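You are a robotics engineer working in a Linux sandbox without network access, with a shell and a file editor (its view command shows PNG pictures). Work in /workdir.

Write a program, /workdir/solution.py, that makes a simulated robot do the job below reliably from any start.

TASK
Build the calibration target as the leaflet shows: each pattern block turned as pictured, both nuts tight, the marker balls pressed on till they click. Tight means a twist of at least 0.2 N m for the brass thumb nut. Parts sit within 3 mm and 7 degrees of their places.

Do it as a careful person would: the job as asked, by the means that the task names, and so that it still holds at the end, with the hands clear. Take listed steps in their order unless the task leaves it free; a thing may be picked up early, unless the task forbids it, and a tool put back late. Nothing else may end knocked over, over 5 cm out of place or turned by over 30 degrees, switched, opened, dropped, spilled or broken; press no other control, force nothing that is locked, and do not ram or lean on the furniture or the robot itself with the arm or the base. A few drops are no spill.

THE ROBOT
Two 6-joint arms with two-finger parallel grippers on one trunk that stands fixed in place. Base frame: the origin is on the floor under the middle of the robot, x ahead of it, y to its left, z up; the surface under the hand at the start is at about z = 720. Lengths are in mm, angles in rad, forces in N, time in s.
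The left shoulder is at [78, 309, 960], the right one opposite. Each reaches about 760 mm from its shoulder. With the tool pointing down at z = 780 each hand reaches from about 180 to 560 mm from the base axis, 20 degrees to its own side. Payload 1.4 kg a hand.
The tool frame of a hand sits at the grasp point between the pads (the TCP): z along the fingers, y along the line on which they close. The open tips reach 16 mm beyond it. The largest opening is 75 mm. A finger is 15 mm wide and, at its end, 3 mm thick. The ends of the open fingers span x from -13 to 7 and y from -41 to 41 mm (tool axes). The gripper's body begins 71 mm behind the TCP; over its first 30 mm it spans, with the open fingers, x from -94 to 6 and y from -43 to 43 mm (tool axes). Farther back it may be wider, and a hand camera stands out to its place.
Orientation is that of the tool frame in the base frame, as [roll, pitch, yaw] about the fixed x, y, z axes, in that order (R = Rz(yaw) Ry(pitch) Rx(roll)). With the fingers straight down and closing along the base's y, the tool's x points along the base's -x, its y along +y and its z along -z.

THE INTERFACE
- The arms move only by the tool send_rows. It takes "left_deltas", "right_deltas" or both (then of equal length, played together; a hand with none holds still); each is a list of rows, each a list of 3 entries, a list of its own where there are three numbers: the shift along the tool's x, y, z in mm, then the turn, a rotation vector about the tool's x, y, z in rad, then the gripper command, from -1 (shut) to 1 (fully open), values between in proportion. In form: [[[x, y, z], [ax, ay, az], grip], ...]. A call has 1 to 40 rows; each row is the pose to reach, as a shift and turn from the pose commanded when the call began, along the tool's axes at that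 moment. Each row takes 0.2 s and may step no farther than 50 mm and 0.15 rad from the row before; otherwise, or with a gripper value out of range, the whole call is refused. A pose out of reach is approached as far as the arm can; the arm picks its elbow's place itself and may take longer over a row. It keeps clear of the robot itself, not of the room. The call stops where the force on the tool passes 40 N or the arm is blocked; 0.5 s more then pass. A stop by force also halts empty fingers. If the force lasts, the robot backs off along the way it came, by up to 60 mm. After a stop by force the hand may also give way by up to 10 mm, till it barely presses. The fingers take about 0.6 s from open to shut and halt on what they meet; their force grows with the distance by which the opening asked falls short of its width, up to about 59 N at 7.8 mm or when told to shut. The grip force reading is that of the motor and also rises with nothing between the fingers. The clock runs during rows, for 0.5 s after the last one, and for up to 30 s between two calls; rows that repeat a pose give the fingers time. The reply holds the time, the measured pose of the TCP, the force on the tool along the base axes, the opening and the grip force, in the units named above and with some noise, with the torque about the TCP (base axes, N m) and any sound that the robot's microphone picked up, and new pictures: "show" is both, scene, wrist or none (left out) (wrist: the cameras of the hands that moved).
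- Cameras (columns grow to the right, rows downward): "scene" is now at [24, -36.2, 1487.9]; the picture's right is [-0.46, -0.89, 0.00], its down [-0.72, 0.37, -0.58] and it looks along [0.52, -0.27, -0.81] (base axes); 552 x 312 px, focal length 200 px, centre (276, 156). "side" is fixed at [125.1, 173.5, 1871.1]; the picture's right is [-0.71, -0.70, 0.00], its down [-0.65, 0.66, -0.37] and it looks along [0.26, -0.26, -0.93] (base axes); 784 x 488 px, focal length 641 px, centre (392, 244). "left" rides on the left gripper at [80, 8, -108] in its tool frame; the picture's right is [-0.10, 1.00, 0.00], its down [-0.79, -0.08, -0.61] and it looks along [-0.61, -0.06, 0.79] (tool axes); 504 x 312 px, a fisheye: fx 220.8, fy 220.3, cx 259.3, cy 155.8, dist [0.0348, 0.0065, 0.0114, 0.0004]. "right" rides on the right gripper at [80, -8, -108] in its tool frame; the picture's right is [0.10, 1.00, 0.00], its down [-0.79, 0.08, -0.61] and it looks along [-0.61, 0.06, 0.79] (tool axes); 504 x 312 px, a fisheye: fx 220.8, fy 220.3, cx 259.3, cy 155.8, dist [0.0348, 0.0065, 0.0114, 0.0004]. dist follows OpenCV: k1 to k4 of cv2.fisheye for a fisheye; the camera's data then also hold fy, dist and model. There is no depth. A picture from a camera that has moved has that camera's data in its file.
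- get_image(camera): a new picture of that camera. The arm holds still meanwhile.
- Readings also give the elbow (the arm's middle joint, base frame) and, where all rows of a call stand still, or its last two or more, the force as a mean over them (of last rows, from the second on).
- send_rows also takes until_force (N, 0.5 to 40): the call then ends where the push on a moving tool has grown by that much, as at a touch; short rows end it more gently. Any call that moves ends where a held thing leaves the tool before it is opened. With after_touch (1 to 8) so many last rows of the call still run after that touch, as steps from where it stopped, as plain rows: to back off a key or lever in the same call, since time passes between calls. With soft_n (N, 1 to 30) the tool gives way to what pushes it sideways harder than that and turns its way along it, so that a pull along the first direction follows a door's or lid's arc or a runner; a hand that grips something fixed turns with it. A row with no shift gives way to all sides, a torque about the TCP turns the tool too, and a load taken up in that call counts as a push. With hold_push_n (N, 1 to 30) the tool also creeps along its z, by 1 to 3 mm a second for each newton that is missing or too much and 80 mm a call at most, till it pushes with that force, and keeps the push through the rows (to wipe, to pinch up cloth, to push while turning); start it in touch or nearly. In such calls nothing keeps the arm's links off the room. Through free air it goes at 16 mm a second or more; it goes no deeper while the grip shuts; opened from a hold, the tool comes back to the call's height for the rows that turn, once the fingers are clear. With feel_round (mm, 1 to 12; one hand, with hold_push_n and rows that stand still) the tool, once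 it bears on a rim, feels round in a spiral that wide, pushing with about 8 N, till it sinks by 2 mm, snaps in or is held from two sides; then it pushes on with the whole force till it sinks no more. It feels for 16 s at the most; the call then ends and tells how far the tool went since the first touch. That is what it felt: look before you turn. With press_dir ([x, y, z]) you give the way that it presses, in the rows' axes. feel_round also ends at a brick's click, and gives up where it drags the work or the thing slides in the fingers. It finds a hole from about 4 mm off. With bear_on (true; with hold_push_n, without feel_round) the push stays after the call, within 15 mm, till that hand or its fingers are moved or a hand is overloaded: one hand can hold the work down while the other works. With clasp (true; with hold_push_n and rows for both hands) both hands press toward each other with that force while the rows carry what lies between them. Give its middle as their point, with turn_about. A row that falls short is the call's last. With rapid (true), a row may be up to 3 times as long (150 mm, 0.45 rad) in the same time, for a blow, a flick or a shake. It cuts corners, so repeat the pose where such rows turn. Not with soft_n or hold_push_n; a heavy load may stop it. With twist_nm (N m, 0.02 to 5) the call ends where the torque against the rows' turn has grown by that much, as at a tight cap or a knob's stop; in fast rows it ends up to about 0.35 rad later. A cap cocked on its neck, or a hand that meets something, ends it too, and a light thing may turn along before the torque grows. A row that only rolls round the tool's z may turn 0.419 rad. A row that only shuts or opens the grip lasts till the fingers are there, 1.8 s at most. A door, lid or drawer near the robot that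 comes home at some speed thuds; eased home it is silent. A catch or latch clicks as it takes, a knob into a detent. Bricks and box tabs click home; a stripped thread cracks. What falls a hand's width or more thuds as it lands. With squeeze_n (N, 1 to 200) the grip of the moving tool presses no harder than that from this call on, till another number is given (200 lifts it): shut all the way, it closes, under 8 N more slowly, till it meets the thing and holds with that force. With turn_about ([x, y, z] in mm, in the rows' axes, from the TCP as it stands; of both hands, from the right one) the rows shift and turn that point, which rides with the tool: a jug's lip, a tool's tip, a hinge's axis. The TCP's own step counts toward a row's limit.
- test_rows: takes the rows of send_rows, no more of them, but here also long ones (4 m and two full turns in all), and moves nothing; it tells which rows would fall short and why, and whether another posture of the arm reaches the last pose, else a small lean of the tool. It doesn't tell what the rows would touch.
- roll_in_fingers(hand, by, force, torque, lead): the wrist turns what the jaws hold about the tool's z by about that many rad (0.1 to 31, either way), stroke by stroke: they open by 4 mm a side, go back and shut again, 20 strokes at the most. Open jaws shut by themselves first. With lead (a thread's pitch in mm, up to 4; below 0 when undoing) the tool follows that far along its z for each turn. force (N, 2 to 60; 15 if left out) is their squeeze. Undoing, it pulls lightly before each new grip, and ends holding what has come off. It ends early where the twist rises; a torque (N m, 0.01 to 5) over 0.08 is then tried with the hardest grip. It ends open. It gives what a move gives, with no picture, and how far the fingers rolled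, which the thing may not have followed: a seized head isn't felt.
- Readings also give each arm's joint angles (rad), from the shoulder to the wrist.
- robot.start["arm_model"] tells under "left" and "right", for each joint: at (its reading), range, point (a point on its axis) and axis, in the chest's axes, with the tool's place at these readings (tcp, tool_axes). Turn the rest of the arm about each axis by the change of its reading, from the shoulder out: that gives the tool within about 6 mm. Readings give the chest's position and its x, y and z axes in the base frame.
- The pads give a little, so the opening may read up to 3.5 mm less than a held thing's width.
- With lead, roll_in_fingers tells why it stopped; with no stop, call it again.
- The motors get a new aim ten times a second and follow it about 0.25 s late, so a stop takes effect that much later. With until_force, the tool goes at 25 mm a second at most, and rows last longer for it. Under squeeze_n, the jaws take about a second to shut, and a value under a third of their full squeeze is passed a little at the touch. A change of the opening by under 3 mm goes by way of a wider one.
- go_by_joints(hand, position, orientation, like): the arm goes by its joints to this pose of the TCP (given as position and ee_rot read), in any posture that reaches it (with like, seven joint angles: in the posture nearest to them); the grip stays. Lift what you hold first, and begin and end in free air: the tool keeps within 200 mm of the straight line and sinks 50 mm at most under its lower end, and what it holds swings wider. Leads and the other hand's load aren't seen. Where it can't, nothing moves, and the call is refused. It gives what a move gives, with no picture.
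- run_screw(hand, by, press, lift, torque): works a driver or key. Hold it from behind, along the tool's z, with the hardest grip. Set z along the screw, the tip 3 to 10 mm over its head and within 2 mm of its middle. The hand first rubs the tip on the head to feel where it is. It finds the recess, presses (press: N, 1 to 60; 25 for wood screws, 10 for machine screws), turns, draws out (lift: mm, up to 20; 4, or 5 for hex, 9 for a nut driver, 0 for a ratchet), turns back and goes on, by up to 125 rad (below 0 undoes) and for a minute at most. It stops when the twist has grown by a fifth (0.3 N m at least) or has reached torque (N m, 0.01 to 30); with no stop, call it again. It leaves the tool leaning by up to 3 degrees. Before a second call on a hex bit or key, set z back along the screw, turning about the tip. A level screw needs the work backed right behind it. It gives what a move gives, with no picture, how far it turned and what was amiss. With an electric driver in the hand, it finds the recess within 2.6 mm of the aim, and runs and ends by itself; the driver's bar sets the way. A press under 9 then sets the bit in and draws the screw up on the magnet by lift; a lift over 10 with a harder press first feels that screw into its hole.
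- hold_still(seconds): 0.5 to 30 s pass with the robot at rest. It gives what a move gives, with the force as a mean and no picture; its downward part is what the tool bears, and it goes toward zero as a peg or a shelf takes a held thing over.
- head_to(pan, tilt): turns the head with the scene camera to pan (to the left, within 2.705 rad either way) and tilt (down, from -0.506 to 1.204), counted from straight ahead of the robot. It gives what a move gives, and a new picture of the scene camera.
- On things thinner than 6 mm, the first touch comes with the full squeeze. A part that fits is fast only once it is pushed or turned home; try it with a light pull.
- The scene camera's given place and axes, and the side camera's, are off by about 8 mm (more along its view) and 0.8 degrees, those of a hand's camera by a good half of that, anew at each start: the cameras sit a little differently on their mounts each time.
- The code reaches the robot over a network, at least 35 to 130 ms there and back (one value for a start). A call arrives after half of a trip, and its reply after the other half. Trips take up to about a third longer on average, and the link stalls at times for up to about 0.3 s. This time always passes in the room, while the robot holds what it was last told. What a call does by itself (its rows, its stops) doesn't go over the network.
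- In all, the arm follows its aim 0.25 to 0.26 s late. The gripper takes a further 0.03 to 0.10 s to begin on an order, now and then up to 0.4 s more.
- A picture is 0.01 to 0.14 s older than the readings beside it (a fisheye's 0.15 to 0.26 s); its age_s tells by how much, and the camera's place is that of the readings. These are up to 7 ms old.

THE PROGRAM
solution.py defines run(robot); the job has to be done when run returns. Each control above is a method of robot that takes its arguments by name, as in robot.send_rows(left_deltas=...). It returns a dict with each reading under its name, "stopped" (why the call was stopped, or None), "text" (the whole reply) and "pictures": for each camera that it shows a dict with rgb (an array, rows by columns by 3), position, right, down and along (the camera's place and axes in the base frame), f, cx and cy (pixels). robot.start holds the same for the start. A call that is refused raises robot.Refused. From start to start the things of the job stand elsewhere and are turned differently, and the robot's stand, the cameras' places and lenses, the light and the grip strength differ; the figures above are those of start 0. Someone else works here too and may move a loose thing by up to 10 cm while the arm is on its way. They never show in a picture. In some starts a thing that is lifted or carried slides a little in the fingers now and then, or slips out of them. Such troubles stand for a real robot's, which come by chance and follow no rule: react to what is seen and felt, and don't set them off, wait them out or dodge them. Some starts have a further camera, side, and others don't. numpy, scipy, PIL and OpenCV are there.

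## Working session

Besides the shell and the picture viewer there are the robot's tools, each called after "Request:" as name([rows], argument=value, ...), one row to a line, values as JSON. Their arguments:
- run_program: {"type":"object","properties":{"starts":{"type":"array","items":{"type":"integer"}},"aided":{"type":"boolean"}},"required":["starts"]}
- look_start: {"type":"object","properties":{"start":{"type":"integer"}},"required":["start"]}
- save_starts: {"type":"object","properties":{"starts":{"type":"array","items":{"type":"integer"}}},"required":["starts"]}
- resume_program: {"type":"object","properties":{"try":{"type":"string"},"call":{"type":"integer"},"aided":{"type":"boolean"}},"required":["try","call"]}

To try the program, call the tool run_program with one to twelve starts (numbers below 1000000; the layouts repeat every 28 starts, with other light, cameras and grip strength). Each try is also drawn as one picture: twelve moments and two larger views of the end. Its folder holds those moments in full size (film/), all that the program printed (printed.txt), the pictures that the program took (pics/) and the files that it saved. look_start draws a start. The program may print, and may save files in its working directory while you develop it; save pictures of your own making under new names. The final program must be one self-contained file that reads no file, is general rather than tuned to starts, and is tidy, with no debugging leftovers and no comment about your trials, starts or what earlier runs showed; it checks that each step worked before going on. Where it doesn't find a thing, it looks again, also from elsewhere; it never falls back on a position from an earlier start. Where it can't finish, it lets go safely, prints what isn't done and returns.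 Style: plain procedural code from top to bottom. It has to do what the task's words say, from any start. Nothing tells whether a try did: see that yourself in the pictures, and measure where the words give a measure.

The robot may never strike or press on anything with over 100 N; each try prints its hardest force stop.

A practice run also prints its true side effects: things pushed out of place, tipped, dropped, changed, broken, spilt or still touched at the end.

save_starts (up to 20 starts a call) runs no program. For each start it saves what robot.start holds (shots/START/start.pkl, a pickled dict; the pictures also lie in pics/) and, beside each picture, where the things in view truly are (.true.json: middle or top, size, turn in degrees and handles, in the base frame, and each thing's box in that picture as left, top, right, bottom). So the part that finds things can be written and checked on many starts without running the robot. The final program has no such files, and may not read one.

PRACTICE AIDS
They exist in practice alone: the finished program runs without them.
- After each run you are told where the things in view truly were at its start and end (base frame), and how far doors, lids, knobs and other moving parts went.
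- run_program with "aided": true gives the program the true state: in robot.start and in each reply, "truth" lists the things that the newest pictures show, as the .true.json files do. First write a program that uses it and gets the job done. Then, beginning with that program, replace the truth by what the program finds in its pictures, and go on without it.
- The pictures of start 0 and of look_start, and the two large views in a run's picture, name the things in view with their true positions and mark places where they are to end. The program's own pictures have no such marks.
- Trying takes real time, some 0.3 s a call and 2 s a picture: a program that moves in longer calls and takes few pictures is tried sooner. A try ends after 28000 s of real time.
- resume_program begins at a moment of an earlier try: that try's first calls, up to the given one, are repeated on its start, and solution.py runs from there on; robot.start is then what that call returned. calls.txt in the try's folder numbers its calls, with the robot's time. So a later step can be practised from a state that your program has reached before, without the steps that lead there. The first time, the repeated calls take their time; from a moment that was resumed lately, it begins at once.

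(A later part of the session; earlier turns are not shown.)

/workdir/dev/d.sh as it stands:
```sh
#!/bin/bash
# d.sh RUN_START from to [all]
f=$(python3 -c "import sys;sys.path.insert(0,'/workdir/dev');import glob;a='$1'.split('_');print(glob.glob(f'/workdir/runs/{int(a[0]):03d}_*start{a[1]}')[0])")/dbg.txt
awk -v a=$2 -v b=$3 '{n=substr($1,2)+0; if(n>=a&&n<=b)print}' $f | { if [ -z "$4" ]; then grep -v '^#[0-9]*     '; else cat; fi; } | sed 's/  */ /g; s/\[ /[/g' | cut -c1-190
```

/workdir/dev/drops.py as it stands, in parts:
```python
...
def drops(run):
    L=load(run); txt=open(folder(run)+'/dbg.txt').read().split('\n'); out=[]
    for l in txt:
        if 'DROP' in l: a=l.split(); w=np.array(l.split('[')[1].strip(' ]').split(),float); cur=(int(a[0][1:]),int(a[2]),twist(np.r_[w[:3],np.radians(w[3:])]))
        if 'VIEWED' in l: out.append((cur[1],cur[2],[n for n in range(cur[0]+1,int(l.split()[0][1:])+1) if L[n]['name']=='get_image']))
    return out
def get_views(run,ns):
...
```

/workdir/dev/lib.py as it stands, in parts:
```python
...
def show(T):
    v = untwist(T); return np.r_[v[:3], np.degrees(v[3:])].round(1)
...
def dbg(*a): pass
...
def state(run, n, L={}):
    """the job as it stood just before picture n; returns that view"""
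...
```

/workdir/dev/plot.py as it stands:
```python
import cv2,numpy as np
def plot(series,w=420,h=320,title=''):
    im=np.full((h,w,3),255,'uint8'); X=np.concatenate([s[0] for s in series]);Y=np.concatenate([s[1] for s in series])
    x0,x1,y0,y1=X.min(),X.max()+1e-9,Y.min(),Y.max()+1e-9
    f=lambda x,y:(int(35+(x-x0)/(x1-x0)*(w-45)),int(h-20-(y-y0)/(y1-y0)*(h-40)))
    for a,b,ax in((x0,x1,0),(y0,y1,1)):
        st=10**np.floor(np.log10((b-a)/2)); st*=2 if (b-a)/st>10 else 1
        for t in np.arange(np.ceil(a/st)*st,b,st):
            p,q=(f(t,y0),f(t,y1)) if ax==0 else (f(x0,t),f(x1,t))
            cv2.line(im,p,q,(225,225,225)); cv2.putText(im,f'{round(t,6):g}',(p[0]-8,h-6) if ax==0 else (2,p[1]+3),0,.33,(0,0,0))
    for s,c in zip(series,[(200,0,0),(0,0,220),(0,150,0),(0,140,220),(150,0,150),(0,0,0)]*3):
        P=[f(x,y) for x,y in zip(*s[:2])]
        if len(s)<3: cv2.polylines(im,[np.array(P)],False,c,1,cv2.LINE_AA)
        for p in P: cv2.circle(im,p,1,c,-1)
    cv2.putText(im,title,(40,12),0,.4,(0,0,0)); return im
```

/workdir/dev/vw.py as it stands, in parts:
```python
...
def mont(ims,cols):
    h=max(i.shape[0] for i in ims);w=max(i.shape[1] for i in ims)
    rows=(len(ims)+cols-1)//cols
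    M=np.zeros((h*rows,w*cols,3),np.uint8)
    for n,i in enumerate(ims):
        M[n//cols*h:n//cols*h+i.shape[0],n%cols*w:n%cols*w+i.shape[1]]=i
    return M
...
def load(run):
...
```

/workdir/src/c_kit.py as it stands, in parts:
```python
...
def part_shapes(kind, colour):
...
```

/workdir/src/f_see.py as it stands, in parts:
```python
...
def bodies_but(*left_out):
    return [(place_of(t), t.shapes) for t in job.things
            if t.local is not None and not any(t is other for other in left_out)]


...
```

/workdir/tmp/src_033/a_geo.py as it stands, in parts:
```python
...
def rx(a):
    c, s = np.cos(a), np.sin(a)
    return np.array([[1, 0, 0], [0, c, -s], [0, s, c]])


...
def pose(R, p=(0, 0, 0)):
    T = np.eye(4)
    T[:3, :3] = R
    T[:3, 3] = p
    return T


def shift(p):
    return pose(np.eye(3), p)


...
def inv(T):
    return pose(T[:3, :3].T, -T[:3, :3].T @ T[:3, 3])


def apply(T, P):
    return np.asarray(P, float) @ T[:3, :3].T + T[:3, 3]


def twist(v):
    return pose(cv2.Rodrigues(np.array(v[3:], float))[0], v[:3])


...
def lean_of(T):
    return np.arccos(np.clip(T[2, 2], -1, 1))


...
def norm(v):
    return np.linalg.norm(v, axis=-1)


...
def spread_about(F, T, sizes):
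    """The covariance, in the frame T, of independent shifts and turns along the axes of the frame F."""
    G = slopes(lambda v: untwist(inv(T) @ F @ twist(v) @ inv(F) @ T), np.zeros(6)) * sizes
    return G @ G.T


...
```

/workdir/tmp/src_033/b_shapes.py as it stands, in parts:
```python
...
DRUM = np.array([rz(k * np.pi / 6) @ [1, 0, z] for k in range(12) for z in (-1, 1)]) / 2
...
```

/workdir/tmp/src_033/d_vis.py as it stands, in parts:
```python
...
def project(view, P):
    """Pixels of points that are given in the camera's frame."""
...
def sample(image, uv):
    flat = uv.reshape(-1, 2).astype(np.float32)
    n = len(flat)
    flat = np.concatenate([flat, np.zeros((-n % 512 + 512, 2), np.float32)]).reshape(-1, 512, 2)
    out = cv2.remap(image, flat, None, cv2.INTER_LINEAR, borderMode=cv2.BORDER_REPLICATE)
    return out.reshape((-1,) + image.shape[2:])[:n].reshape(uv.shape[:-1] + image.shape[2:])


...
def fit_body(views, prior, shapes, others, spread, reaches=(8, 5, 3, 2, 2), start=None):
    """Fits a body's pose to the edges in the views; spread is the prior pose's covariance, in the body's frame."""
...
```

```bash
cd /workdir && cat dev/e.sh; dev/e.sh 35_213 615 760 200 | head -70; cat dev/hv.py dev/ov.py; sed -n 1,200p dev/lib.py
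```

```text
#!/bin/bash
# e.sh RUN_START from to : main events
f=$(ls -d /workdir/runs/0${1%_*}_start${1#*_})
awk -v a=${2:-0} -v b=${3:-99999} '{n=substr($1,2)+0} n>=a && n<=b' $f/dbg.txt | grep -E "MOVE|DROP|SETBACK|FOUND|fallen|PULL|RAKE|GAVE|RETRY|SLID|!!" | sed 's/  */ /g; s/clock.*//' | cut -c1-${4:-130}
#621 fallen level 2787/178 2693/0 2584/1 [ 516.9 -291.8 727.5]
#621 FOUND level [ 517. -292. 736. -157.7 86.8 0. ] off 236.2
#621 MOVE level lime right 5.1 tilt -41 [ 517. -292. 0.] -> [ 435. -350.4 732.8] 
#645 fallen level 2097/89 2058/89 2045/90 2030/92 2023/92 1981/90 [ 428. -357.6 731.8]
#645 FOUND level [ 428.1 -365.2 732.8 -68.7 -69.6 -68.7] off 288.9
#645 MOVE level lime right 1.3 tilt 49 [ 428.1 -365.2 -68.7] -> [ 410. -383.4 720. ] 
#669 fallen level 2504/179 2503/179 2392/0 2377/0 2290/2 2283/2 [ 410.1 -386.1 727.6]
#669 FOUND level [ 410.3 -386. 736. 175.5 40.1 -0. ] off 340.8
#669 MOVE level lime right 4.98 tilt -41 [ 410.3 -386. -0. ] -> [ 410. -375.4 732.8] 
#692 fallen level 2047/91 2025/91 1965/90 1938/89 [ 407.5 -383. 732.3]
#692 FOUND level [ 407.5 -391.1 732.8 -69.3 -69.3 -69.3] off 319.9
#692 MOVE level lime right 1.28 tilt 49 [ 407.5 -391.1 -69.3] -> [ 410. -383.4 720. ] 
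#718 fallen level 2503/180 2502/178 2501/179 2480/176 2395/0 2386/0 2383/0 2369/0 [ 408.4 -390.6 727.9]
#718 FOUND level [ 408.4 -390.6 736. 178.4 23.8 -0. ] off 345.9
#718 MOVE level lime right 4.98 tilt -41 [ 408.4 -390.6 -0. ] -> [ 410. -375.4 732.8] 
#741 fallen level 2076/90 2074/90 1959/90 1948/90 [ 405.8 -382. 732.4]
#741 FOUND level [ 405.8 -390. 732.8 -69.1 -69.4 -69.1] off 319.0
#741 MOVE level lime right 1.28 tilt 49 [ 405.8 -390. -69.1] -> [ 410. -383.4 720. ] 
"""hv.py cols w sc RUN:n ... held part close-ups with believed edges"""
exec(open('dev/lib.py').read())
ims=[]; w,sc=int(sys.argv[2]),int(sys.argv[3])
for a in sys.argv[4:]:
    run,n=a.split(':'); v=state(run,int(n)); arm=v.arm; t=arm.load
    for lm in (job.rack,job.plate): see_landmark(v,lm,False)
    if t:
        prior=arm.local@t.gripped; f=see_part(v,t,prior,HELD,pads_of(arm)); put(t,f.pose,arm); print(a,'%.2f/%d'%(f.share,f.count),show(inv(pads_of(arm))@f.pose))
    c=project(v,apply(inv(v.pose)@arm.local,[[0,0,22]]))[0].astype(int)
    im=overlay(v,[t for t in job.things if t.local is not None],sc)[max(c[1]-w,0)*sc:(c[1]+w)*sc,(c[0]-w)*sc:(c[0]+w)*sc].copy(); cv2.putText(im,a,(4,14),0,.5,(0,255,255)); ims.append(cv2.resize(im,(2*w*sc,2*w*sc)))
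cv2.imwrite('tmp/v.png',mont(ims,int(sys.argv[1])))
"""ov.py scale cols RUN_START:n ... -> tmp/v.png (views with the believed edges)"""
exec(open('dev/lib.py').read())
ims=[]
for a in sys.argv[3:]:
    run,n=a.split(':'); v=state(run,int(n))
    for t in (job.rack,job.plate): see_landmark(v,t,False)
    im=overlay(v,[t for t in job.things if t.local is not None],float(sys.argv[1])); cv2.putText(im,a,(4,14),0,.5,(0,255,255)); ims.append(im[:int(len(im)*.78)])
cv2.imwrite('tmp/v.png',mont(ims,int(sys.argv[2])))
import glob,sys,pickle
for f in sorted(glob.glob('/workdir/src/*.py')): exec(open(f).read())
sys.path.insert(0,'/workdir/dev')
from vw import load,mont,pics,folder
from plot import plot
np.set_printoptions(precision=2,suppress=True,linewidth=200)
def reading(r,h): return pose(Rotation.from_euler('xyz', r[h + '_ee_rot']).as_matrix(), r[h + '_position'])
def track(runs,h):
    L=load(runs[0])
    for r in runs[1:]: L=L+load(r)[1:]
    C=reading(L[0]['r'],h); out=[]
    for e in L[1:]:
        rows=e['kw'].get(h+'_deltas')
        if rows:
            Q=[backward(h,C@twist(r[0]+r[1])) for r in rows]; C=C@twist(rows[-1][0]+rows[-1][1])
            out.append((e['tag'],np.array(Q),backward(h,reading(e['r'],h)),e['r']))
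    return out
def restore(name):
    vars(job).update(pickle.load(open(f'/workdir/tmp/ck_{name}.pkl', 'rb')))
def views_of(run):
    L=load(run)
    for i,e in enumerate(L):
        if 'left_position' in e['r']: take_readings(e['r'])
        if e['name']=='get_image' and e['kw']['camera'] in SIDE:
            arm=job.arms[e['kw']['camera']]; v=make_view(e['r']['pictures'][arm.name]); v.arm,v.joints,v.gap=arm,arm.joints,arm.gap; locate(v); v.i=i; v.tag=e['tag']
            yield v
def upright(v,T,w=16,z0=-4,z1=44,k=6):
    """picture mapped on the vertical plane through T's origin that faces the camera"""
    eye=(inv(T)@v.pose)[:3,3]; u=np.cross(Z,eye); u/=norm(u)
    a,b=np.meshgrid(np.arange(-w,w,1/k)+.5/k,np.arange(z1,z0,-1/k)-.5/k)
    im=sample(v.image,project(v,apply(inv(v.pose)@T,a[...,None]*u+b[...,None]*Z)))
    im=np.clip(im[:,:,::-1]*1.3,0,255).astype('uint8').copy()
    for z in range(0,z1,5): y=int((z1-z)*k); cv2.line(im,(0,y),(int(w*k*(.7 if z%10==0 else .5)),y),(0,0,255))
    for z in range(0,z1,2): im[int((z1-z)*k),w*k]=(0,0,255)
    cv2.putText(im,f'{v.i} d{norm(eye):.0f} e{np.degrees(np.arcsin(eye[2]/norm(eye))):.0f} a{np.degrees(np.arctan2(eye[1],eye[0])):.0f}',(2,12),0,.4,(0,255,255)); return im

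def show(T):
    v = untwist(T); return np.r_[v[:3], np.degrees(v[3:])].round(1)
def overlay(view, things=None, sc=2):
    im = cv2.resize(np.clip(view.image[:, :, ::-1] * 1.3, 0, 255).astype('uint8'), None, fx=sc, fy=sc, interpolation=cv2.INTER_CUBIC)
    for t in (job.things if things is None else things):
        e = visible_edges(view, place_of(t), t.shapes, bodies_but(t))
        for u, v in (project(view, apply(inv(view.pose) @ place_of(t), e.P)) + .5) * sc - .5:
            cv2.circle(im, (int(round(u)), int(round(v))), 0, (0, 0, 255), -1)
    return im
import time
cv2.setNumThreads(1)
lay=pickle.load(open('/workdir/tmp/layouts.pkl','rb'))
def dbg(*a): pass
def marks(view, T, shapes, others=(), sc=5, w=55):
    """crop round a body with good (green) and bad (red) edge points"""
    e = visible_edges(view, T, shapes, list(others)); uv = project(view, apply(inv(view.pose) @ T, e.P))
    c = project(view, apply(inv(view.pose) @ T, [corners_of(shapes).mean(0)]))[0].astype(int)
    big = cv2.copyMakeBorder(view.image, 300, 300, 300, 300, 0)
    im = cv2.resize(np.clip(big[c[1]-w+300:c[1]+w+300, c[0]-w+300:c[0]+w+300, ::-1] * 1.3, 0, 255).astype('uint8'), None, fx=sc, fy=sc, interpolation=cv2.INTER_CUBIC)
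    if len(uv):
        off, trust = find_edges(view, uv, e, 2)
        for (u, v), o, t in zip((uv - c + w + .5) * sc - .5, off, trust):
            cv2.circle(im, (int(round(u)), int(round(v))), 1, (255, 0, 0) if t <= .3 else (0, 255, 0) if abs(o) < .8 else (0, 0, 255), -1)
    return im
def state(run, n, L={}):
    """the job as it stood just before picture n; returns that view"""
    if run not in L: L[run] = load(run)
    while L[run][n]['name'] != 'get_image': n -= 1
    e = L[run][n]; s = e['state']
    set_up(Record(start=L[run][0]['r'])); job.errors, job.doubt = s['errors'], s['doubt']
    for h in SIDE: job.arms[h].mount = s['mounts'][h]
    take_readings([x['r'] for x in L[run][:n + 1] if 'left_position' in x['r']][-1])
    for k, c, *_ in s['things']: new_thing(k, c)
    for t, (_, _, on, local, more) in zip(job.things, s['things']):
        t.on, t.local = job.arms[on] if on in SIDE else None if on is None else job.things[on], local; vars(t).update(more)
        if on in SIDE: t.on.load = t
    if job.things: job.plate, job.rack = job.things[:2]
    job.kit_span = s['span']
    first = [x['state']['things'][0][3] for x in L[run][1:n + 1] if x['state']['things']]
    if first: job.keep_off.append((first[0], LEAFLET))
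    arm = job.arms[e['kw']['camera']]; v = make_view(e['r']['pictures'][arm.name]); v.arm, v.joints, v.gap = arm, arm.joints, arm.gap
    return locate(v)
def the(kind, colour=None): return [t for t in job.things if t.kind == kind and colour in (None, t.colour)]
def cmds(run, h):
    """per send_rows call of a hand: index, commanded postures, reading after, reply"""
    L = load(run); C = reading(L[0]['r'], h); out = []
    for i, e in enumerate(L):
        rows = e['kw'].get(h + '_deltas')
        if rows:
            Q = [backward(h, C @ twist(r[0] + r[1])) for r in rows]; C = C @ twist(rows[-1][0] + rows[-1][1])
            out.append((i, np.array(Q), backward(h, reading(e['r'], h)), e['r']))
            if e['r']['stopped']: C = reading(e['r'], h)
        if e['name'] == 'go_by_joints' and e['kw']['hand'] == h: C = pose(Rotation.from_euler('xyz', e['kw']['orientation']).as_matrix(), e['kw']['position'])
    return out
def tau_of(r, h):
    q = backward(h, reading(r, h)); T = forward(h, q)
    J = slopes(lambda x: np.r_[forward(h, x)[:3, 3], T[:3, :3] @ untwist(inv(T) @ forward(h, x))[3:]], q)
    return J.T @ np.r_[r.get(h + '_mean force', r[h + '_wrist_force']), 1e3 * np.array(r[h + '_torque'])]
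def I(x): return ' '.join('%d' % v for v in np.round(x))
def top(title='', k=.62):
    h = relief(bodies_but(), 1)[50:750, 200:1330]; im = cv2.applyColorMap(np.clip((h - TABLE) * 5, 0, 255).astype('uint8'), cv2.COLORMAP_VIRIDIS)[::-1, ::-1].copy()
    for t in job.things:
        if t.local is not None and t.kind in ('block', 'nut', 'level', 'bar'):
            p = place_of(t); cv2.putText(im, t.colour[:2], (int(580 - p[1, 3]) - 12, int(850 - p[0, 3]) + 5), 0, .7, (0, 0, 255), 2)
    for s in (1, -1):
        for r in (500, 680): cv2.circle(im, (580 - 300 * s, 790), r, (200, 200, 200), 1)
    im = cv2.resize(im, None, fx=k, fy=k, interpolation=cv2.INTER_AREA); cv2.putText(im, str(title), (5, 20), 0, .7, (255, 255, 255), 2); return im
```

```bash
cd /workdir && export OMP_NUM_THREADS=1 OPENBLAS_NUM_THREADS=1 && cat > tmp/l1.py <<'E'
exec(open('dev/lib.py').read())
ims=[]
for run,ns,p in [('35_213',(617,619,621),[516.9,-291.8,727.5]),('35_213',(641,643,645),[428,-357.6,731.8]),('35_213',(665,667,669),[410.1,-386.1,727.6])]:
    for n in ns:
        v=state(run,n)
        c=project(v,apply(inv(v.pose),[p]))[0].astype(int); w=26
        big=cv2.copyMakeBorder(v.image,100,100,100,100,0)
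        im=cv2.resize(np.clip(big[c[1]-w+100:c[1]+w+100,c[0]-w+100:c[0]+w+100,::-1]*1.3,0,255).astype('uint8'),None,fx=5,fy=5,interpolation=cv2.INTER_CUBIC)
        cv2.putText(im,f'{run}:{n}',(4,14),0,.5,(0,255,255)); ims.append(im)
cv2.imwrite('tmp/v.png',mont(ims,3))
E
python3 tmp/l1.py
```

```text
(no output)
```

View /workdir/tmp/v.png

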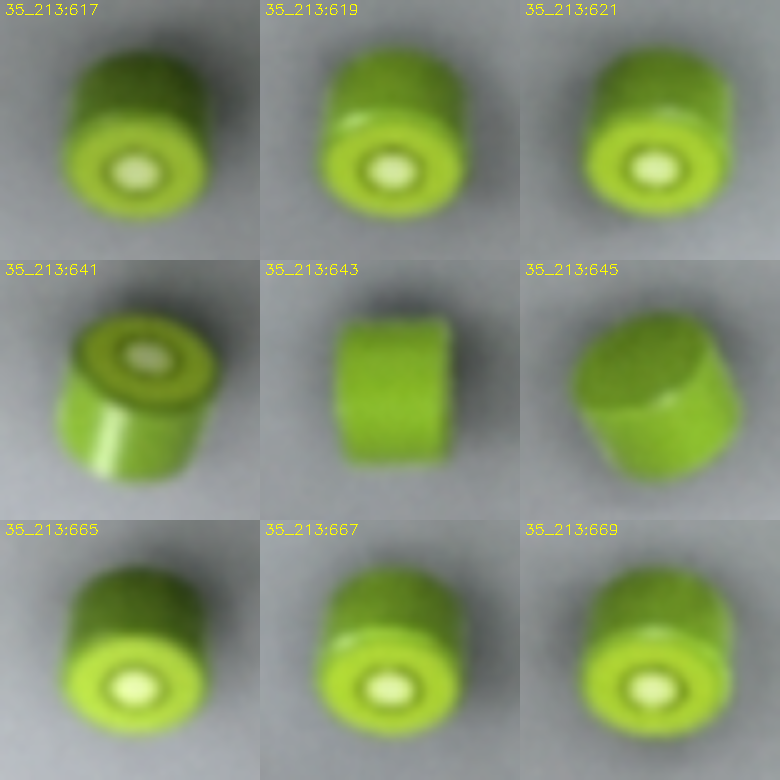

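```bash
cd /workdir && grep -h -E "fallen nut|FOUND nut" runs/03[1-5]_*/dbg.txt /dev/null -H | sed 's/  */ /g; s/runs.//; s/.dbg.txt//' | cut -c1-170; dev/e.sh 35_217 0 420 150 | grep -v "!!" | head -60
```

```text
032_start140:#200 fallen nut 1716/150 1714/36 1699/34 1694/149 1676/40 1673/39 1629/0 1624/0 [383.9 -19.6 746.9]
032_start140:#200 FOUND nut [ 383.6 -24.3 755. -113.8 -107.1 -30.9] off 83.7
032_start140:#242 fallen nut 1239/90 1237/91 1209/90 856/79 813/88 783/90 [314.3 87.1 732.7]
032_start140:#242 FOUND nut [319.1 95.2 732.7 46.6 -81.2 46.4] off 190.5
032_start140:#267 fallen nut 1941/0 1934/0 1931/0 1931/0 1923/0 1920/0 1917/0 1917/0 [411.6 107. 728.9]
032_start140:#267 FOUND nut [411.6 107. 720. 0. 0. 17.8] off 144.5
032_start140:#306 fallen nut 1826/0 1825/8 1822/0 1821/0 1819/6 1817/0 1812/0 1810/8 [434.2 -31.7 764.7]
032_start140:#306 FOUND nut [434.1 -31.7 755.3 0.1 -0. 148.3] off 1.6
032_start145:#138 fallen nut 1398/46 1381/46 1193/134 1177/136 990/0 [388. 36.7 750.2]
032_start145:#144 fallen nut 1799/43 1782/45 1520/141 1503/137 [387.3 36. 749.8]
032_start145:#144 FOUND nut [387. 42.3 742.9 34.2 -33. 87.5] off 62.2
032_start145:#166 fallen nut 1848/0 1841/0 1839/0 1838/0 1837/0 1832/0 1830/0 1827/0 [314.5 129.3 731.3]
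032_start145:#166 FOUND nut [314.5 129.3 720. 0. 0. -68.9] off 165.1
032_start145:#332 fallen nut 1781/0 1780/0 1779/0 1774/0 1773/0 1772/0 1771/0 1764/0 [ 434.6 -154.4 763.7]
032_start145:#332 FOUND nut [ 434.6 -154.4 754.3 -0. -0. -103. ] off 1.4
032_start152:#184 fallen nut 937/91 932/91 920/88 917/89 915/87 908/90 714/104 698/82 [378.4 127.2 733.3]
032_start152:#190 fallen nut 1570/89 1541/88 1541/88 1198/64 1194/98 1155/94 [378.3 127.9 734.5]
032_start152:#190 FOUND nut [374.8 119.2 734.4 -84.2 -57. -85.5] off 104.2
032_start152:#214 fallen nut 1181/91 846/87 [ 332.4 -316.1 735.6]
032_start152:#214 FOUND nut [ 327.4 -308.2 735.8 93.7 -51.3 91.6] off 419.5
032_start152:#343 fallen nut 554/56 529/134 522/65 520/129 520/78 506/44 493/79 492/73 [ 370.6 -198.5 733.9]
032_start152:#349 fallen nut 1153/54 1143/126 1142/128 1140/51 1132/127 1117/53 1099/127 1074/48 [ 370.9 -199.7 732.7]
032_start152:#349 FOUND nut [ 370. -207.2 727.2 -45.2 -40. -89. ] off 121.2
032_start152:#358 fallen nut 903/131 863/130 802/48 796/46 724/122 641/56 541/0 534/0 [ 370.3 -200.9 734.1]
032_start152:#358 FOUND nut [ 370. -193.9 740.3 100.8 -96.3 45.9] off 138.6
032_start152:#365 fallen nut 978/129 924/131 864/121 831/50 831/55 823/48 559/0 548/0 [ 370.1 -201. 735.1]
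032_start152:#365 FOUND nut [ 370.1 -193.7 741.1 97.2 -97. 46. ] off 138.1
032_start152:#376 fallen nut 871/129 831/129 814/46 797/50 555/0 544/0 [ 370.3 -201. 733.6]
032_start152:#376 FOUND nut [ 369.8 -193.7 739.6 101.2 -94. 47.9] off 138.2
032_start152:#383 fallen nut 904/130 895/128 839/47 807/48 729/137 709/40 587/0 578/0 [ 370.2 -200.9 734.7]
032_start152:#383 FOUND nut [ 370.1 -193.7 740.7 98.6 -96.5 46.2] off 138.1
032_start152:#390 fallen nut 1056/130 1050/129 1040/130 924/123 851/45 847/49 819/49 761/55 [ 369.9 -201.2 735.3]
032_start152:#390 FOUND nut [ 369.4 -194. 741.4 101.7 -94.6 47.1] off 138.8
032_start152:#397 fallen nut 938/129 898/126 888/46 883/127 873/49 841/50 800/52 615/0 [ 370.3 -201.2 734.3]
032_start152:#397 FOUND nut [ 369.7 -193.9 740.3 101.7 -93.4 48.3] off 138.6
035_start212:#144 fallen nut 469/173 461/177 446/0 445/0 440/0 434/173 434/175 429/0 [ 438.7 -255.1 721.5]
035_start212:#151 fallen nut 2208/0 2207/179 2205/0 2197/0 2194/178 2193/0 2155/176 2127/4 [ 437.6 -255. 723.3]
035_start212:#151 FOUND nut [ 437.6 -255.1 713.9 -0.1 -0. -138.6] off 339.3
035_start214:#335 fallen nut 1740/0 1739/0 1724/0 1718/0 1718/0 1717/0 1660/2 1658/1 [ 518.1 -295.5 727.1]
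035_start214:#342 fallen nut 2486/0 2485/0 2466/0 2460/0 2376/2 2373/1 2371/3 2362/0 [ 517.9 -295.7 726.9]
035_start214:#342 FOUND nut [ 517.9 -295.7 720. -0. -0. -144.5] off 115.9
035_start217:#308 fallen nut []
035_start217:#330 fallen nut 293/113 215/109 183/67 [711.7 -56.3 727.7]
035_start217:#336 fallen nut 839/103 714/94 669/92 633/96 586/95 453/85 384/84 [709.9 -58.2 731.3]
035_start217:#336 FOUND nut [721.9 -61. 732.4 -10.5 -89.6 -10.5] off 366.1
035_start217:#343 fallen nut 818/94 814/105 708/94 622/96 483/85 [710.5 -58.4 730.8]
035_start217:#343 FOUND nut [717.6 -65.8 732.4 -35.9 -84.7 -35.9] off 364.7
035_start217:#350 fallen nut 800/93 779/104 693/91 675/88 650/94 585/92 573/92 496/92 [709.9 -58.9 731.6]
035_start217:#350 FOUND nut [719.8 -61.2 732.4 -10.3 -89.6 -10.3] off 364.4
035_start218:#130 fallen nut 1893/0 1886/0 1882/0 1875/0 1867/0 1816/1 1804/2 1803/2 [ 429.8 -336.2 727.2]
035_start218:#137 fallen nut 2613/0 2612/0 2608/0 2605/0 2599/0 2588/0 2512/4 2499/1 [ 429.5 -336.3 727.2]
035_start218:#137 FOUND nut [ 429.5 -336.3 720. -0. -0. -120. ] off 409.9
#36 MOVE bar white right 0.3 tilt 0 [ 310.1 -342. 113.4] -> [ 335. -359.4 720. ] 
#48 SETBACK dropped
#56 fallen bar 9020/0 8997/0 8994/0 8978/0 8966/0 8710/1 8707/0 6018/0 [ 322.1 -348.6 726.8]
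#56 FOUND bar [ 322.1 -348.6 720. 0. 0. -77.9] off 327.1
#56 MOVE bar white right 0.36 tilt 8 [ 322.1 -348.6 -77.9] -> [ 335. -384.4 720. ] 
#72 MOVE block green right 0.36 tilt 16 [ 451.5 -164.4 173.9] -> [335. 40.6 720. ] 
#89 MOVE block white right 0.29 tilt 16 [ 392.7 -108. 164.3] -> [285. -9.4 720. ] 
#105 MOVE block orange right 0.22 tilt 16 [ 420.8 -221.9 64.1] -> [ 460. -384.4 720. ] 
#123 PULL [ 592.1 -152.6 720. 0. 0. 0. ] [ 425. -180. 720. 0. 0. -0.2]
#136 MOVE bar white right 0.18 tilt 16 [ 332.8 -384.5 -120.2] -> [ 438.4 -177.3 734.6] 
#159 MOVE nut brass right 0.11 tilt 16 [ 378. -520.7 0. ] -> [440.4 -90.1 748.7] 
#286 MOVE nut brass right 0.29 tilt 25 [ 615. -358.1 0. ] -> [ 437.9 -265.4 748.7] 
#288 SETBACK the brass nut has moved
#289 MOVE nut brass right 0.31 tilt 25 [ 617.5 -295. -0. ] -> [ 437.9 -265.4 748.7] 
#300 SETBACK the right arm was stopped
#308 fallen nut []
#330 fallen nut 293/113 215/109 183/67 [711.7 -56.3 727.7]
#336 fallen nut 839/103 714/94 669/92 633/96 586/95 453/85 384/84 [709.9 -58.2 731.3]
#336 FOUND nut [721.9 -61. 732.4 -10.5 -89.6 -10.5] off 366.1
#336 SETBACK no way to grip the nut
#343 fallen nut 818/94 814/105 708/94 622/96 483/85 [710.5 -58.4 730.8]
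#343 FOUND nut [717.6 -65.8 732.4 -35.9 -84.7 -35.9] off 364.7
#343 SETBACK no way to grip the nut
#350 fallen nut 800/93 779/104 693/91 675/88 650/94 585/92 573/92 496/92 [709.9 -58.9 731.6]
#350 FOUND nut [719.8 -61.2 732.4 -10.3 -89.6 -10.3] off 364.4
#350 SETBACK no way to grip the nut
#351 MOVE block green right 0.13 tilt 16 [334.3 40.8 91.3] -> [390.4 -86.4 733.4] 
#380 MOVE block white right 0.55 tilt 16 [283.7 -11.6 150.2] -> [ 389.6 -130.6 734.7] 
#404 MOVE block orange right 0.08 tilt 16 [ 460.8 -387.5 -0.4] -> [ 388.4 -177.1 734.6] 
```

```bash
cd /workdir && dev/d.sh 35_217 286 302 a | cut -c1-220 | head -70; cat dev/x18.py dev/xg.py dev/xr.py; cat dev/drops.py
```

```text
#286 MOVE nut brass right 0.29 tilt 25 [615. -358.1 0. ] -> [437.9 -265.4 748.7] clock 701.5 cpu 102
#288 plate 0.00/0 [446.8 -178.2 720. 0. 0. -1.1] 
#288 nut 0.00/0 [0. 0. 0. 0. 0. 0.]
#288 nut 0.97/65 [2.5 1.1 -0.5 -0. 0. -0. ]
#288 search nut brass [0.69] [617.5 -295. 720. 0. 0. -0. ]
#288 SETBACK the brass nut has moved
#289 MOVE nut brass right 0.31 tilt 25 [617.5 -295. -0. ] -> [437.9 -265.4 748.7] clock 711.4 cpu 102
#291 plate 1.00/122 [445. -178. 719.9 0.1 0.1 -0.8] 
#291 nut 1.00/74 [0.3 3.6 -0.6 -0. 0. -0. ]
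#291 block 0.00/0 [0. 0. 0. 0. 0. 0.]
#291 block 0.00/0 [0. 0. 0. 0. 0. 0.]
#291 level 1.00/10 [2. 2.1 -0.1 -0. 0. -0. ]
#291 nut 1.00/74 [0.1 0. -0.7 -0. 0. -0. ]
#293 plate 0.98/91 [445.4 -177.7 719.6 -0. 0.1 -0.9] 
#293 nut 0.99/87 [0.3 -0.1 -1. -0. 0.1 -0. ]
#295 plate 0.99/96 [445.4 -177.7 719.6 -0.2 0.1 -0.9] 
#295 nut 0.98/98 [0.5 0.1 0.1 0. -0. 0. ]
#295 grip miss [0.2 -0.2 -1.7]
#297 plate 1.00/102 [445.6 -177.7 719.7 -0.2 0.1 -1. ] 
#297 nut 0.96/77 [0.1 -0. 0.1 0.1 0.1 -0. ]
#297 gripped 23.8 [0.3 -0. 1.3 -0.2 0.1 0.3]
#299 !! stopped in row 18 (right hand): the held thing left the tool; the commanded pose is now the measured one
#300 RELAX True [-0.1 0.2 -0. -0. -0.1 -0. ]
#300 SETBACK the right arm was stopped

# dev: let parts fall somewhere on their way, to practise the recovery
PATIENCE = 5
_deliver = deliver
def deliver(arm):
    thing = arm.load; rng = np.random.default_rng(int(job.reply['clock'] * 10))
    first, thing.dropped = not getattr(thing, 'dropped', False), True
    if first and thing.goal is not None and rng.random() < {'bar': .7, 'level': .5}.get(thing.kind, .3):
        way = route(arm, shift(Z * 45) @ place_of(thing.goal) @ thing.spin @ inv(thing.local)); k = int(rng.uniform(.15, 1) * len(way)) + 1
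        follow(arm, way[:k], 0); arm.opening = arm.gap + 7; follow(arm, way[k - 1:k + 3], 1); set_fingers(arm, 0)
        dbg('!! DROP', thing.kind, thing.colour, show(place_of(thing)))
        raise Setback('dropped')
    return _deliver(arm)

# dev: go on with the next step after a failed one
class GiveUp(Exception): pass
_persist, _find_again = persist, find_again
def find_again(seat):
    try: _find_again(seat)
    except Setback as why:
        if 'to be found' in str(why): raise GiveUp(why)
        raise
def persist(step, *a):
    if step is tighten and not a[0].filled: return
    if step is seat_part and a[0].kind == 'ball' and not any(s.kind == 'post' and s.filled and norm((s.local - a[0].local)[:2, 3]) < 1 for s in job.seats): return
    try: _persist(step, *a)
    except (Setback, GiveUp) as why:
        dbg('!! GAVE UP', why); print('GAVE UP', why)
        for arm in job.arms.values():
            if arm.load: put_aside(arm)

# dev: go on from a logged moment; RESUME = (folder, call)
def find_kit():
    f = open('/workdir/runs/%s/log.pkl' % RESUME[0], 'rb'); L = [pickle.load(f) for _ in range(RESUME[1] + 2)]
    s = L[-1]['state']; job.errors, job.doubt, job.kit_span, job.ncalls = s['errors'], s['doubt'], s['span'], RESUME[1]
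    for h in SIDE: job.arms[h].mount = s['mounts'][h]
    take_readings(job.reply)
    for k, c, *_ in s['things']: new_thing(k, c)
    for t, (_, _, on, local, more) in zip(job.things, s['things']):
        t.on, t.local = job.arms[on] if on in SIDE else None if on is None else job.things[on], local; vars(t).update(more)
        if on in SIDE: t.on.load, t.goal = t, None
    job.plate, job.rack = job.things[:2]
    job.keep_off.append(([x['state']['things'][0][3] for x in L[1:] if x['state']['things']][0], LEAFLET))
    job.first_rack = [x['state']['things'][:2] for x in L[1:] if x['state']['things']][0]
    for arm in job.arms.values():
        arm.opening = 0.0 if arm.load else arm.gap; relax(arm)
    job.bound = np.eye(4)
def build():
    find_kit(); job.seats = leaflet_steps(); goal = work_place(job.seats)
    for seat in job.seats:
        for t in job.things:
            if t.on is job.plate and t.kind == seat.kind and norm((t.local - seat.local)[:3, 3]) < 1:
                other = [s for s in job.seats if s.part is t][0]; other.part, seat.part, seat.filled = seat.part, t, True
    if not any(seat.filled for seat in job.seats) and norm((goal - place_of(job.plate))[:2, 3]) > 40: persist(place_plate, goal)
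    for seat in [seat for seat in job.seats if not seat.filled][:RESUME[2]]:
        persist(seat_part, seat)
        if seat.kind == "nut": persist(tighten, seat)
        seat.done = True
exec(open('dev/lib.py').read())
def drops(run):
    L=load(run); txt=open(folder(run)+'/dbg.txt').read().split('\n'); out=[]
    for l in txt:
        if 'DROP' in l: a=l.split(); w=np.array(l.split('[')[1].strip(' ]').split(),float); cur=(int(a[0][1:]),int(a[2]),twist(np.r_[w[:3],np.radians(w[3:])]))
        if 'VIEWED' in l: out.append((cur[1],cur[2],[n for n in range(cur[0]+1,int(l.split()[0][1:])+1) if L[n]['name']=='get_image']))
    return out
def get_views(run,ns):
    vs=[]
    for n in ns:
        v=state(run,n)
        for lm in (job.rack,job.plate):
            if norm((place_of(lm)-v.arm.local)[:3,3])<330: loosen(lm,.3,.002); see_landmark(v,lm,True)
        v.frames=[place_of(job.plate),place_of(job.rack)]; vs.append(v)
    return vs
```

```bash
cd /workdir && export OMP_NUM_THREADS=1 OPENBLAS_NUM_THREADS=1 && cat > tmp/l2.py <<'E'
exec(open('dev/drops.py').read())
import re
cases=[]
for d in sorted(glob.glob('runs/03[25]_*')):
    run=d.split('/')[1][1:].replace('start','')
    for l in open(d+'/dbg.txt'):
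        m=re.match(r'#(\d+) FOUND (nut|level) \[(.*)\] off',l)
        if m:
            w=np.array(m[3].split(),float); cases.append((run,int(m[1]),m[2],twist(np.r_[w[:3],np.radians(w[3:])])))
out=[]
for run,n,kind,T in cases:
    state.__defaults__[0].clear() if run not in state.__defaults__[0] else 0
    state(run,n); L=state.__defaults__[0][run]
    ns=[k for k in range(n-9,n+1) if L[k]['name']=='get_image'][-3:]
    vs=get_views(run,ns)
    for v in vs: v.arm=None
    out.append((run,n,kind,T,vs,bodies_but()))
    print(run,n,kind,show(T),round(np.degrees(lean_of(T))))
pickle.dump([(r,n,k,T,[{**vars(v),'image':v.image.astype('float16'),'free':v.free.astype('float16')} for v in vs],o) for r,n,k,T,vs,o in out],open('tmp/ends.pkl','wb'))
E
python3 tmp/l2.py
```

```text
32_140 200 nut [ 383.6  -24.3  755.  -113.8 -107.1  -30.9] 150
32_140 242 nut [319.1  95.2 732.7  46.6 -81.2  46.4] 90
32_140 267 nut [411.6 107.  720.    0.    0.   17.8] 0
32_140 306 nut [434.1 -31.7 755.3   0.1   0.  148.3] 0
32_145 144 nut [387.   42.3 742.9  34.2 -33.   87.5] 43
32_145 166 nut [314.5 129.3 720.    0.    0.  -68.9] 0
32_145 332 nut [ 434.6 -154.4  754.3   -0.    -0.  -103. ] 0
32_152 190 nut [374.8 119.2 734.4 -84.2 -57.  -85.5] 89
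32_152 214 nut [ 327.4 -308.2  735.8   93.7  -51.3   91.6] 91
32_152 349 nut [ 370.  -207.2  727.2  -45.2  -40.   -89. ] 54
32_152 358 nut [ 370.  -193.9  740.3  100.8  -96.3   45.9] 131
32_152 365 nut [ 370.1 -193.7  741.1   97.2  -97.    46. ] 129
32_152 376 nut [ 369.8 -193.7  739.6  101.2  -94.    47.9] 129
32_152 383 nut [ 370.1 -193.7  740.7   98.6  -96.5   46.2] 130
32_152 390 nut [ 369.4 -194.   741.4  101.7  -94.6   47.1] 130
32_152 397 nut [ 369.7 -193.9  740.3  101.7  -93.4   48.3] 129
32_152 610 level [ 506.2  -42.9  749.2 -110.8  -39.9  -99. ] 96
32_152 632 level [ 434.5 -293.4  731.   -72.1  -69.9  -69.6] 92
32_152 655 level [ 432.3 -322.8  733.3  -76.4  -73.1  -67.6] 97
32_152 678 level [ 428.1 -320.5  734.8  -91.5  -52.1  -90.9] 90
32_152 705 level [ 437.4 -316.   720.    -0.    -0.  -139.8] 0
35_212 151 nut [ 437.6 -255.1  713.9   -0.1   -0.  -138.6] 0
35_213 621 level [ 517.  -292.   736.   157.7  -86.8    0. ] 180
35_213 645 level [ 428.1 -365.2  732.8  -68.7  -69.6  -68.7] 90
35_213 669 level [ 410.3 -386.   736.  -175.5  -40.1   -0. ] 180
35_213 692 level [ 407.5 -391.1  732.8  -69.3  -69.3  -69.3] 90
35_213 718 level [ 408.4 -390.6  736.   178.4   23.8    0. ] 180
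35_213 741 level [ 405.8 -390.   732.8  -69.1  -69.4  -69.1] 90
35_213 765 level [ 410.5 -385.9  736.   178.7   21.4    0. ] 180
35_213 788 level [ 406.8 -390.1  732.8  -69.   -69.4  -69. ] 90
35_213 812 level [ 412.3 -389.   736.   169.   -62.     0. ] 180
35_213 835 level [ 405.9 -387.8  732.8  -68.2  -69.9  -68.2] 90
35_213 861 level [ 411.4 -386.2  736.  -129.   125.5   -0. ] 180
35_213 884 level [ 409.5 -387.8  732.8  -68.3  -69.9  -68.3] 90
35_213 908 level [ 411.4 -386.   736.   178.3  -24.2    0. ] 180
35_213 931 level [ 408.4 -390.   732.8  -69.4  -69.2  -69.4] 90
35_213 955 level [ 411.8 -386.   736.  -178.6   22.1   -0. ] 180
35_213 978 level [ 407.2 -390.1  732.8  -69.6  -69.1  -69.6] 90
35_213 1004 level [ 412.2 -386.2  736.   106.9  144.8    0. ] 180
35_213 1027 level [ 407.1 -387.2  732.8  -69.6  -69.1  -69.6] 90
35_213 1051 level [ 412.4 -387.   736.  -179.9    4.4   -0. ] 180
35_213 1076 level [ 410.9 -390.8  732.8  -69.3  -69.3  -69.3] 90
35_213 1102 level [ 411.6 -386.6  736.   172.9  -50.1    0. ] 180
35_213 1125 level [ 410.8 -390.   732.8  -69.9  -68.9  -69.9] 90
35_213 1151 level [ 411.9 -386.2  736.   166.1  -69.4    0. ] 180
35_213 1174 level [ 411.6 -389.8  732.8  -68.9  -69.5  -68.9] 90
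35_213 1200 level [ 413.  -388.3  736.   170.   -59.2    0. ] 180
35_213 1223 level [ 409.8 -388.1  732.8  -68.7  -69.6  -68.7] 90
35_213 1249 level [ 411.9 -386.3  736.  -150.9   98.1   -0. ] 180
35_213 1272 level [ 410.8 -389.7  732.8  -69.4  -69.2  -69.4] 90
35_214 342 nut [ 517.9 -295.7  720.    -0.    -0.  -144.5] 0
35_214 655 level [ 483.1 -145.3  753.8  167.8  -37.7   33.1] 158
35_214 677 level [ 437.8 -393.8  732.8   43.6  -82.1   43.6] 90
35_214 700 level [ 434.7 -376.   736.  -177.5  -29.9   -0. ] 180
35_214 725 level [ 411.2 -442.   732.8   46.   -81.2   46. ] 90
35_214 748 level [ 411.9 -431.6  736.    81.3 -160.6   -0. ] 180
35_214 772 level [ 415.2 -423.   732.8   44.3  -81.9   44.3] 90
35_214 798 level [ 411.6 -423.4  736.    55.3 -171.3   -0. ] 180
35_214 822 level [ 416.1 -423.   732.8   44.3  -81.9   44.3] 90
35_214 846 level [ 411.3 -423.5  736.  -131.4  123.    -0. ] 180
35_214 872 level [ 410.2 -422.5  732.8   43.3  -82.2   43.3] 90
35_214 896 level [ 411.  -422.8  736.    86.3 -157.9   -0. ] 180
35_214 920 level [ 411.5 -423.4  732.8   45.1  -81.6   45.1] 90
35_214 944 level [ 411.7 -422.2  736.   -88.7  156.6    0. ] 180
35_214 968 level [ 411.5 -421.8  732.8   44.4  -81.8   44.4] 90
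35_214 993 level [ 409.6 -422.4  736.  -103.8  147.     0. ] 180
35_214 1021 level [ 412.2 -422.7  732.8   44.4  -81.8   44.4] 90
35_214 1044 level [ 412.4 -427.6  736.  -112.6  140.4    0. ] 180
35_214 1070 level [ 419.6 -424.6  732.8   44.8  -81.7   44.8] 90
35_214 1096 level [ 410.  -423.   736.   -26.1 -178.1   -0. ] 180
35_214 1122 level [ 414.3 -422.5  732.8   45.3  -81.5   45.3] 90
35_214 1146 level [ 411.  -422.9  736.   107.1 -144.7   -0. ] 180
35_214 1172 level [ 410.8 -420.7  732.8   44.8  -81.7   44.8] 90
35_214 1198 level [ 410.  -422.3  736.   -66.1  167.4    0. ] 180
35_214 1222 level [ 410.6 -421.9  732.8   45.1  -81.6   45.1] 90
35_214 1245 level [ 411.9 -423.3  736.    88.8 -156.6   -0. ] 180
35_214 1271 level [ 415.3 -423.9  732.8   44.5  -81.8   44.5] 90
35_214 1295 level [ 410.1 -423.2  736.   131.7 -122.7    0. ] 180
35_217 336 nut [721.9 -61.  732.4 -10.5 -89.6 -10.5] 90
35_217 343 nut [717.6 -65.8 732.4 -35.9 -84.7 -35.9] 90
35_217 350 nut [719.8 -61.2 732.4 -10.3 -89.6 -10.3] 90
35_217 545 level [ 531.1 -330.6  736.   104.1  146.8    0. ] 180
35_217 570 level [ 410.1 -454.9  732.8   43.8  -82.1   43.8] 90
35_217 593 level [ 385.  -462.5  736.   125.6 -128.8   -0. ] 180
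35_217 617 level [ 410.1 -454.2  732.8   44.6  -81.8   44.6] 90
35_217 640 level [ 385.1 -459.9  736.  -159.4   83.5   -0. ] 180
35_217 664 level [ 409.  -453.5  732.8   45.9  -81.3   45.9] 90
35_217 689 level [ 385.9 -462.5  736.   118.4 -135.6   -0. ] 180
35_217 713 level [ 411.9 -458.1  732.8   44.4  -81.8   44.4] 90
35_217 738 level [ 385.2 -461.6  736.   176.5  -35.1    0. ] 180
35_217 761 level [ 407.5 -454.3  732.8   44.8  -81.7   44.8] 90
35_217 784 level [ 386.  -461.6  736.  -164.1  -74.    -0. ] 180
35_217 808 level [ 411.6 -456.3  732.8   45.7  -81.3   45.7] 90
35_217 833 level [ 384.2 -461.1  736.   154.5   92.3    0. ] 180
35_217 857 level [ 385.  -457.7  732.8   43.5  -82.2   43.5] 90
35_217 880 level [ 385.9 -462.   736.   174.4   44.4    0. ] 180
35_217 904 level [ 412.8 -454.3  732.8   45.7  -81.3   45.7] 90
35_217 928 level [ 410.6 -461.3  736.    80.1 -161.2   -0. ] 180
35_217 952 level [ 410.7 -454.8  732.8   45.4  -81.4   45.4] 90
35_217 975 level [ 385.  -460.6  736.   172.6   51.     0. ] 180
35_217 999 level [ 386.  -457.6  732.8   44.4  -81.8   44.4] 90
35_217 1024 level [ 385.3 -460.8  736.   132.   122.3    0. ] 180
35_217 1048 level [ 386.7 -456.9  732.8   45.5  -81.4   45.5] 90
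35_217 1071 level [ 386.4 -462.3  736.  -172.7   50.7   -0. ] 180
35_217 1095 level [ 409.  -454.1  732.8   45.6  -81.4   45.6] 90
35_217 1118 level [ 385.7 -460.8  736.   172.5   51.4    0. ] 180
35_217 1142 level [ 407.7 -450.9  732.8   44.4  -81.8   44.4] 90
35_217 1165 level [ 384.9 -462.   736.   156.3  -89.3    0. ] 180
35_217 1189 level [ 412.7 -455.8  732.8   44.4  -81.8   44.4] 90
35_218 137 nut [ 429.5 -336.3  720.    -0.    -0.  -120. ] 0
35_218 681 level [ 599.9 -195.5  720.    -0.    -0.  -112.5] 0
```

```bash
cd /workdir && export OMP_NUM_THREADS=1 OPENBLAS_NUM_THREADS=1 && cat > tmp/l3.py <<'E'
exec(open('dev/lib.py').read())
C=pickle.load(open('tmp/ends.pkl','rb'))
def marks_show(view, kind, shapes, T, others):
    T = fit_body([view], T, shapes[:1], others, spread_about(T, T, np.array([1.5,1.5,1.5,.002,.002,.002])), (3, 2)).pose
    out=[]
    for H in (T, T @ shift(2*shapes[0].centre) @ pose(rx(np.pi))):
        tot=0
        for z, sign in {'level':[(16.5,1)],'nut':[(14.5,1),(0,-1)]}[kind]:
            eye = (inv(H) @ view.pose)[:3, 3] - Z * z
            spots = np.array([DRUM[::2] * [d, d, 0] + Z * z for d in (2.5, 18 if kind=='level' else 12)])
            centre, around = sample(view.image, project(view, apply(inv(view.pose) @ H, spots))).mean((1, 2))
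            c=centre/around
            tot+=max(sign*eye[2]/norm(eye)-.3,0)*((c-1.18) if kind=='level' else (0.8-c))
        out.append(tot)
    return out
seen={}
ims=[]
for run,n,kind,T,vs,others in C:
    seen[run,kind]=seen.get((run,kind),0)+1
    if seen[run,kind]>6: continue
    vs=[Record(**{**v,'image':v['image'].astype('float32'),'free':v['free'].astype('float32')}) for v in vs]
    sh=part_shapes(kind,{'nut':'brass','level':'lime'}[kind])
    r=np.array([marks_show(v,kind,sh,T,others) for v in vs])
    print(run,n,kind,round(np.degrees(lean_of(T))),r.sum(0),r.T.round(2).tolist())
    if kind=='nut' and n<360 or (run,n) in (('32_152',610),('32_152',632),('35_214',655),('35_217',545)):
      for v in vs:
        c=project(v,apply(inv(v.pose)@T,[sh[0].centre]))[0].astype(int); w=22
        big=cv2.copyMakeBorder(v.image,200,200,200,200,0)
        im=cv2.resize(np.clip(big[c[1]-w+200:c[1]+w+200,c[0]-w+200:c[0]+w+200,::-1]*1.3,0,255).astype('uint8')[::-1,::-1],None,fx=3,fy=3,interpolation=cv2.INTER_CUBIC)
        cv2.putText(im,f'{run}:{n}',(2,10),0,.4,(0,255,255)); ims.append(im)
cv2.imwrite('tmp/v.png',mont(ims,9))
E
python3 tmp/l3.py
```

```text
32_140 200 nut 150 [0.73 1.15] [[-0.09, 0.37, 0.45], [0.26, 0.42, 0.48]]
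32_140 242 nut 90 [ 0.01 -0.04] [[0.01, 0.0, 0.0], [-0.04, 0.0, 0.0]]
32_140 267 nut 0 [0.98 0.53] [[0.34, 0.35, 0.29], [0.23, 0.17, 0.14]]
32_140 306 nut 0 [1.06 0.38] [[0.37, 0.34, 0.35], [0.21, 0.13, 0.04]]
32_145 144 nut 43 [ 0.14 -0.29] [[0.0, -0.01, 0.15], [0.0, -0.01, -0.28]]
32_145 166 nut 0 [0.96 0.5 ] [[0.34, 0.33, 0.29], [0.19, 0.18, 0.13]]
32_145 332 nut 0 [ 0.89 -0.06] [[0.21, 0.35, 0.33], [0.09, 0.04, -0.2]]
32_152 190 nut 89 [ 0.03 -0.01] [[0.03, 0.0, 0.0], [-0.01, 0.0, 0.0]]
32_152 214 nut 91 [ 0.03 -0.03] [[0.03, 0.0, 0.0], [-0.03, 0.0, 0.0]]
32_152 349 nut 54 [-0.01 -0.19] [[0.01, -0.03, 0.0], [-0.19, -0.0, 0.0]]
32_152 358 nut 131 [ 0.13 -0.55] [[0.1, 0.03, 0.0], [-0.3, -0.25, 0.0]]
32_152 365 nut 129 [-0.05 -0.24] [[-0.06, 0.01, 0.0], [-0.1, -0.15, 0.0]]
32_152 376 nut 129 [-0.03 -0.32] [[-0.07, 0.04, 0.0], [-0.1, -0.22, 0.0]]
32_152 610 level 96 [ 0.   -0.18] [[0.0, 0.0, 0.0], [-0.04, -0.08, -0.05]]
32_152 632 level 92 [ 0.   -0.01] [[0.0, 0.0, 0.0], [0.0, 0.0, -0.01]]
32_152 655 level 97 [0.   0.01] [[0.0, 0.0, 0.0], [0.0, 0.0, 0.01]]
32_152 678 level 90 [ 0.   -0.02] [[0.0, 0.0, 0.0], [0.0, 0.0, -0.02]]
32_152 705 level 0 [0.45 0.  ] [[0.15, 0.15, 0.15], [0.0, 0.0, 0.0]]
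35_212 151 nut 0 [-0.05  0.34] [[0.01, -0.05, -0.01], [0.07, 0.06, 0.21]]
35_213 621 level 180 [0.  0.3] [[0.0, 0.0, 0.0], [0.1, 0.1, 0.1]]
35_213 645 level 90 [ 0.09 -0.06] [[0.09, 0.0, 0.0], [0.0, 0.0, -0.06]]
35_213 669 level 180 [0.   0.27] [[0.0, 0.0, 0.0], [0.08, 0.1, 0.1]]
35_213 692 level 90 [ 0.09 -0.05] [[0.09, 0.0, 0.0], [0.0, 0.0, -0.05]]
35_213 718 level 180 [0.   0.28] [[0.0, 0.0, 0.0], [0.08, 0.1, 0.1]]
35_213 741 level 90 [ 0.1  -0.05] [[0.1, 0.0, 0.0], [0.0, 0.0, -0.05]]
35_214 342 nut 0 [ 0.69 -0.44] [[0.25, 0.24, 0.2], [-0.08, -0.13, -0.23]]
35_214 655 level 158 [ 0.   -0.23] [[0.0, 0.0, 0.0], [-0.12, -0.09, -0.02]]
35_214 677 level 90 [ 0.09 -0.05] [[0.0, 0.0, 0.09], [-0.05, 0.0, 0.0]]
35_214 700 level 180 [0.   0.27] [[0.0, 0.0, 0.0], [0.08, 0.09, 0.09]]
35_214 725 level 90 [ 0.08 -0.06] [[0.0, 0.0, 0.08], [-0.06, 0.0, 0.0]]
35_214 748 level 180 [0.   0.27] [[0.0, 0.0, 0.0], [0.08, 0.1, 0.09]]
35_214 772 level 90 [ 0.08 -0.05] [[0.0, 0.0, 0.08], [-0.05, 0.0, 0.0]]
35_217 336 nut 90 [ 0.07 -0.05] [[0.04, 0.08, -0.04], [-0.02, -0.01, -0.03]]
35_217 343 nut 90 [ 0.08 -0.1 ] [[0.08, 0.0, 0.0], [-0.1, -0.0, 0.0]]
35_217 350 nut 90 [ 0.05 -0.17] [[0.03, 0.05, -0.04], [-0.08, -0.05, -0.03]]
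35_217 545 level 180 [0.   0.28] [[0.0, 0.0, 0.0], [0.09, 0.1, 0.1]]
35_217 570 level 90 [ 0.1  -0.04] [[0.0, 0.0, 0.1], [-0.04, 0.0, 0.0]]
35_217 593 level 180 [0.   0.27] [[0.0, 0.0, 0.0], [0.07, 0.11, 0.09]]
35_217 617 level 90 [ 0.09 -0.06] [[0.0, 0.0, 0.09], [-0.06, 0.0, 0.0]]
35_217 640 level 180 [0.   0.29] [[0.0, 0.0, 0.0], [0.07, 0.12, 0.1]]
35_217 664 level 90 [ 0.09 -0.05] [[0.0, 0.0, 0.09], [-0.05, 0.0, 0.0]]
35_218 137 nut 0 [ 0.84 -0.35] [[0.29, 0.27, 0.28], [-0.15, -0.16, -0.04]]
35_218 681 level 0 [0.33 0.  ] [[0.09, 0.1, 0.14], [0.0, 0.0, 0.0]]
```

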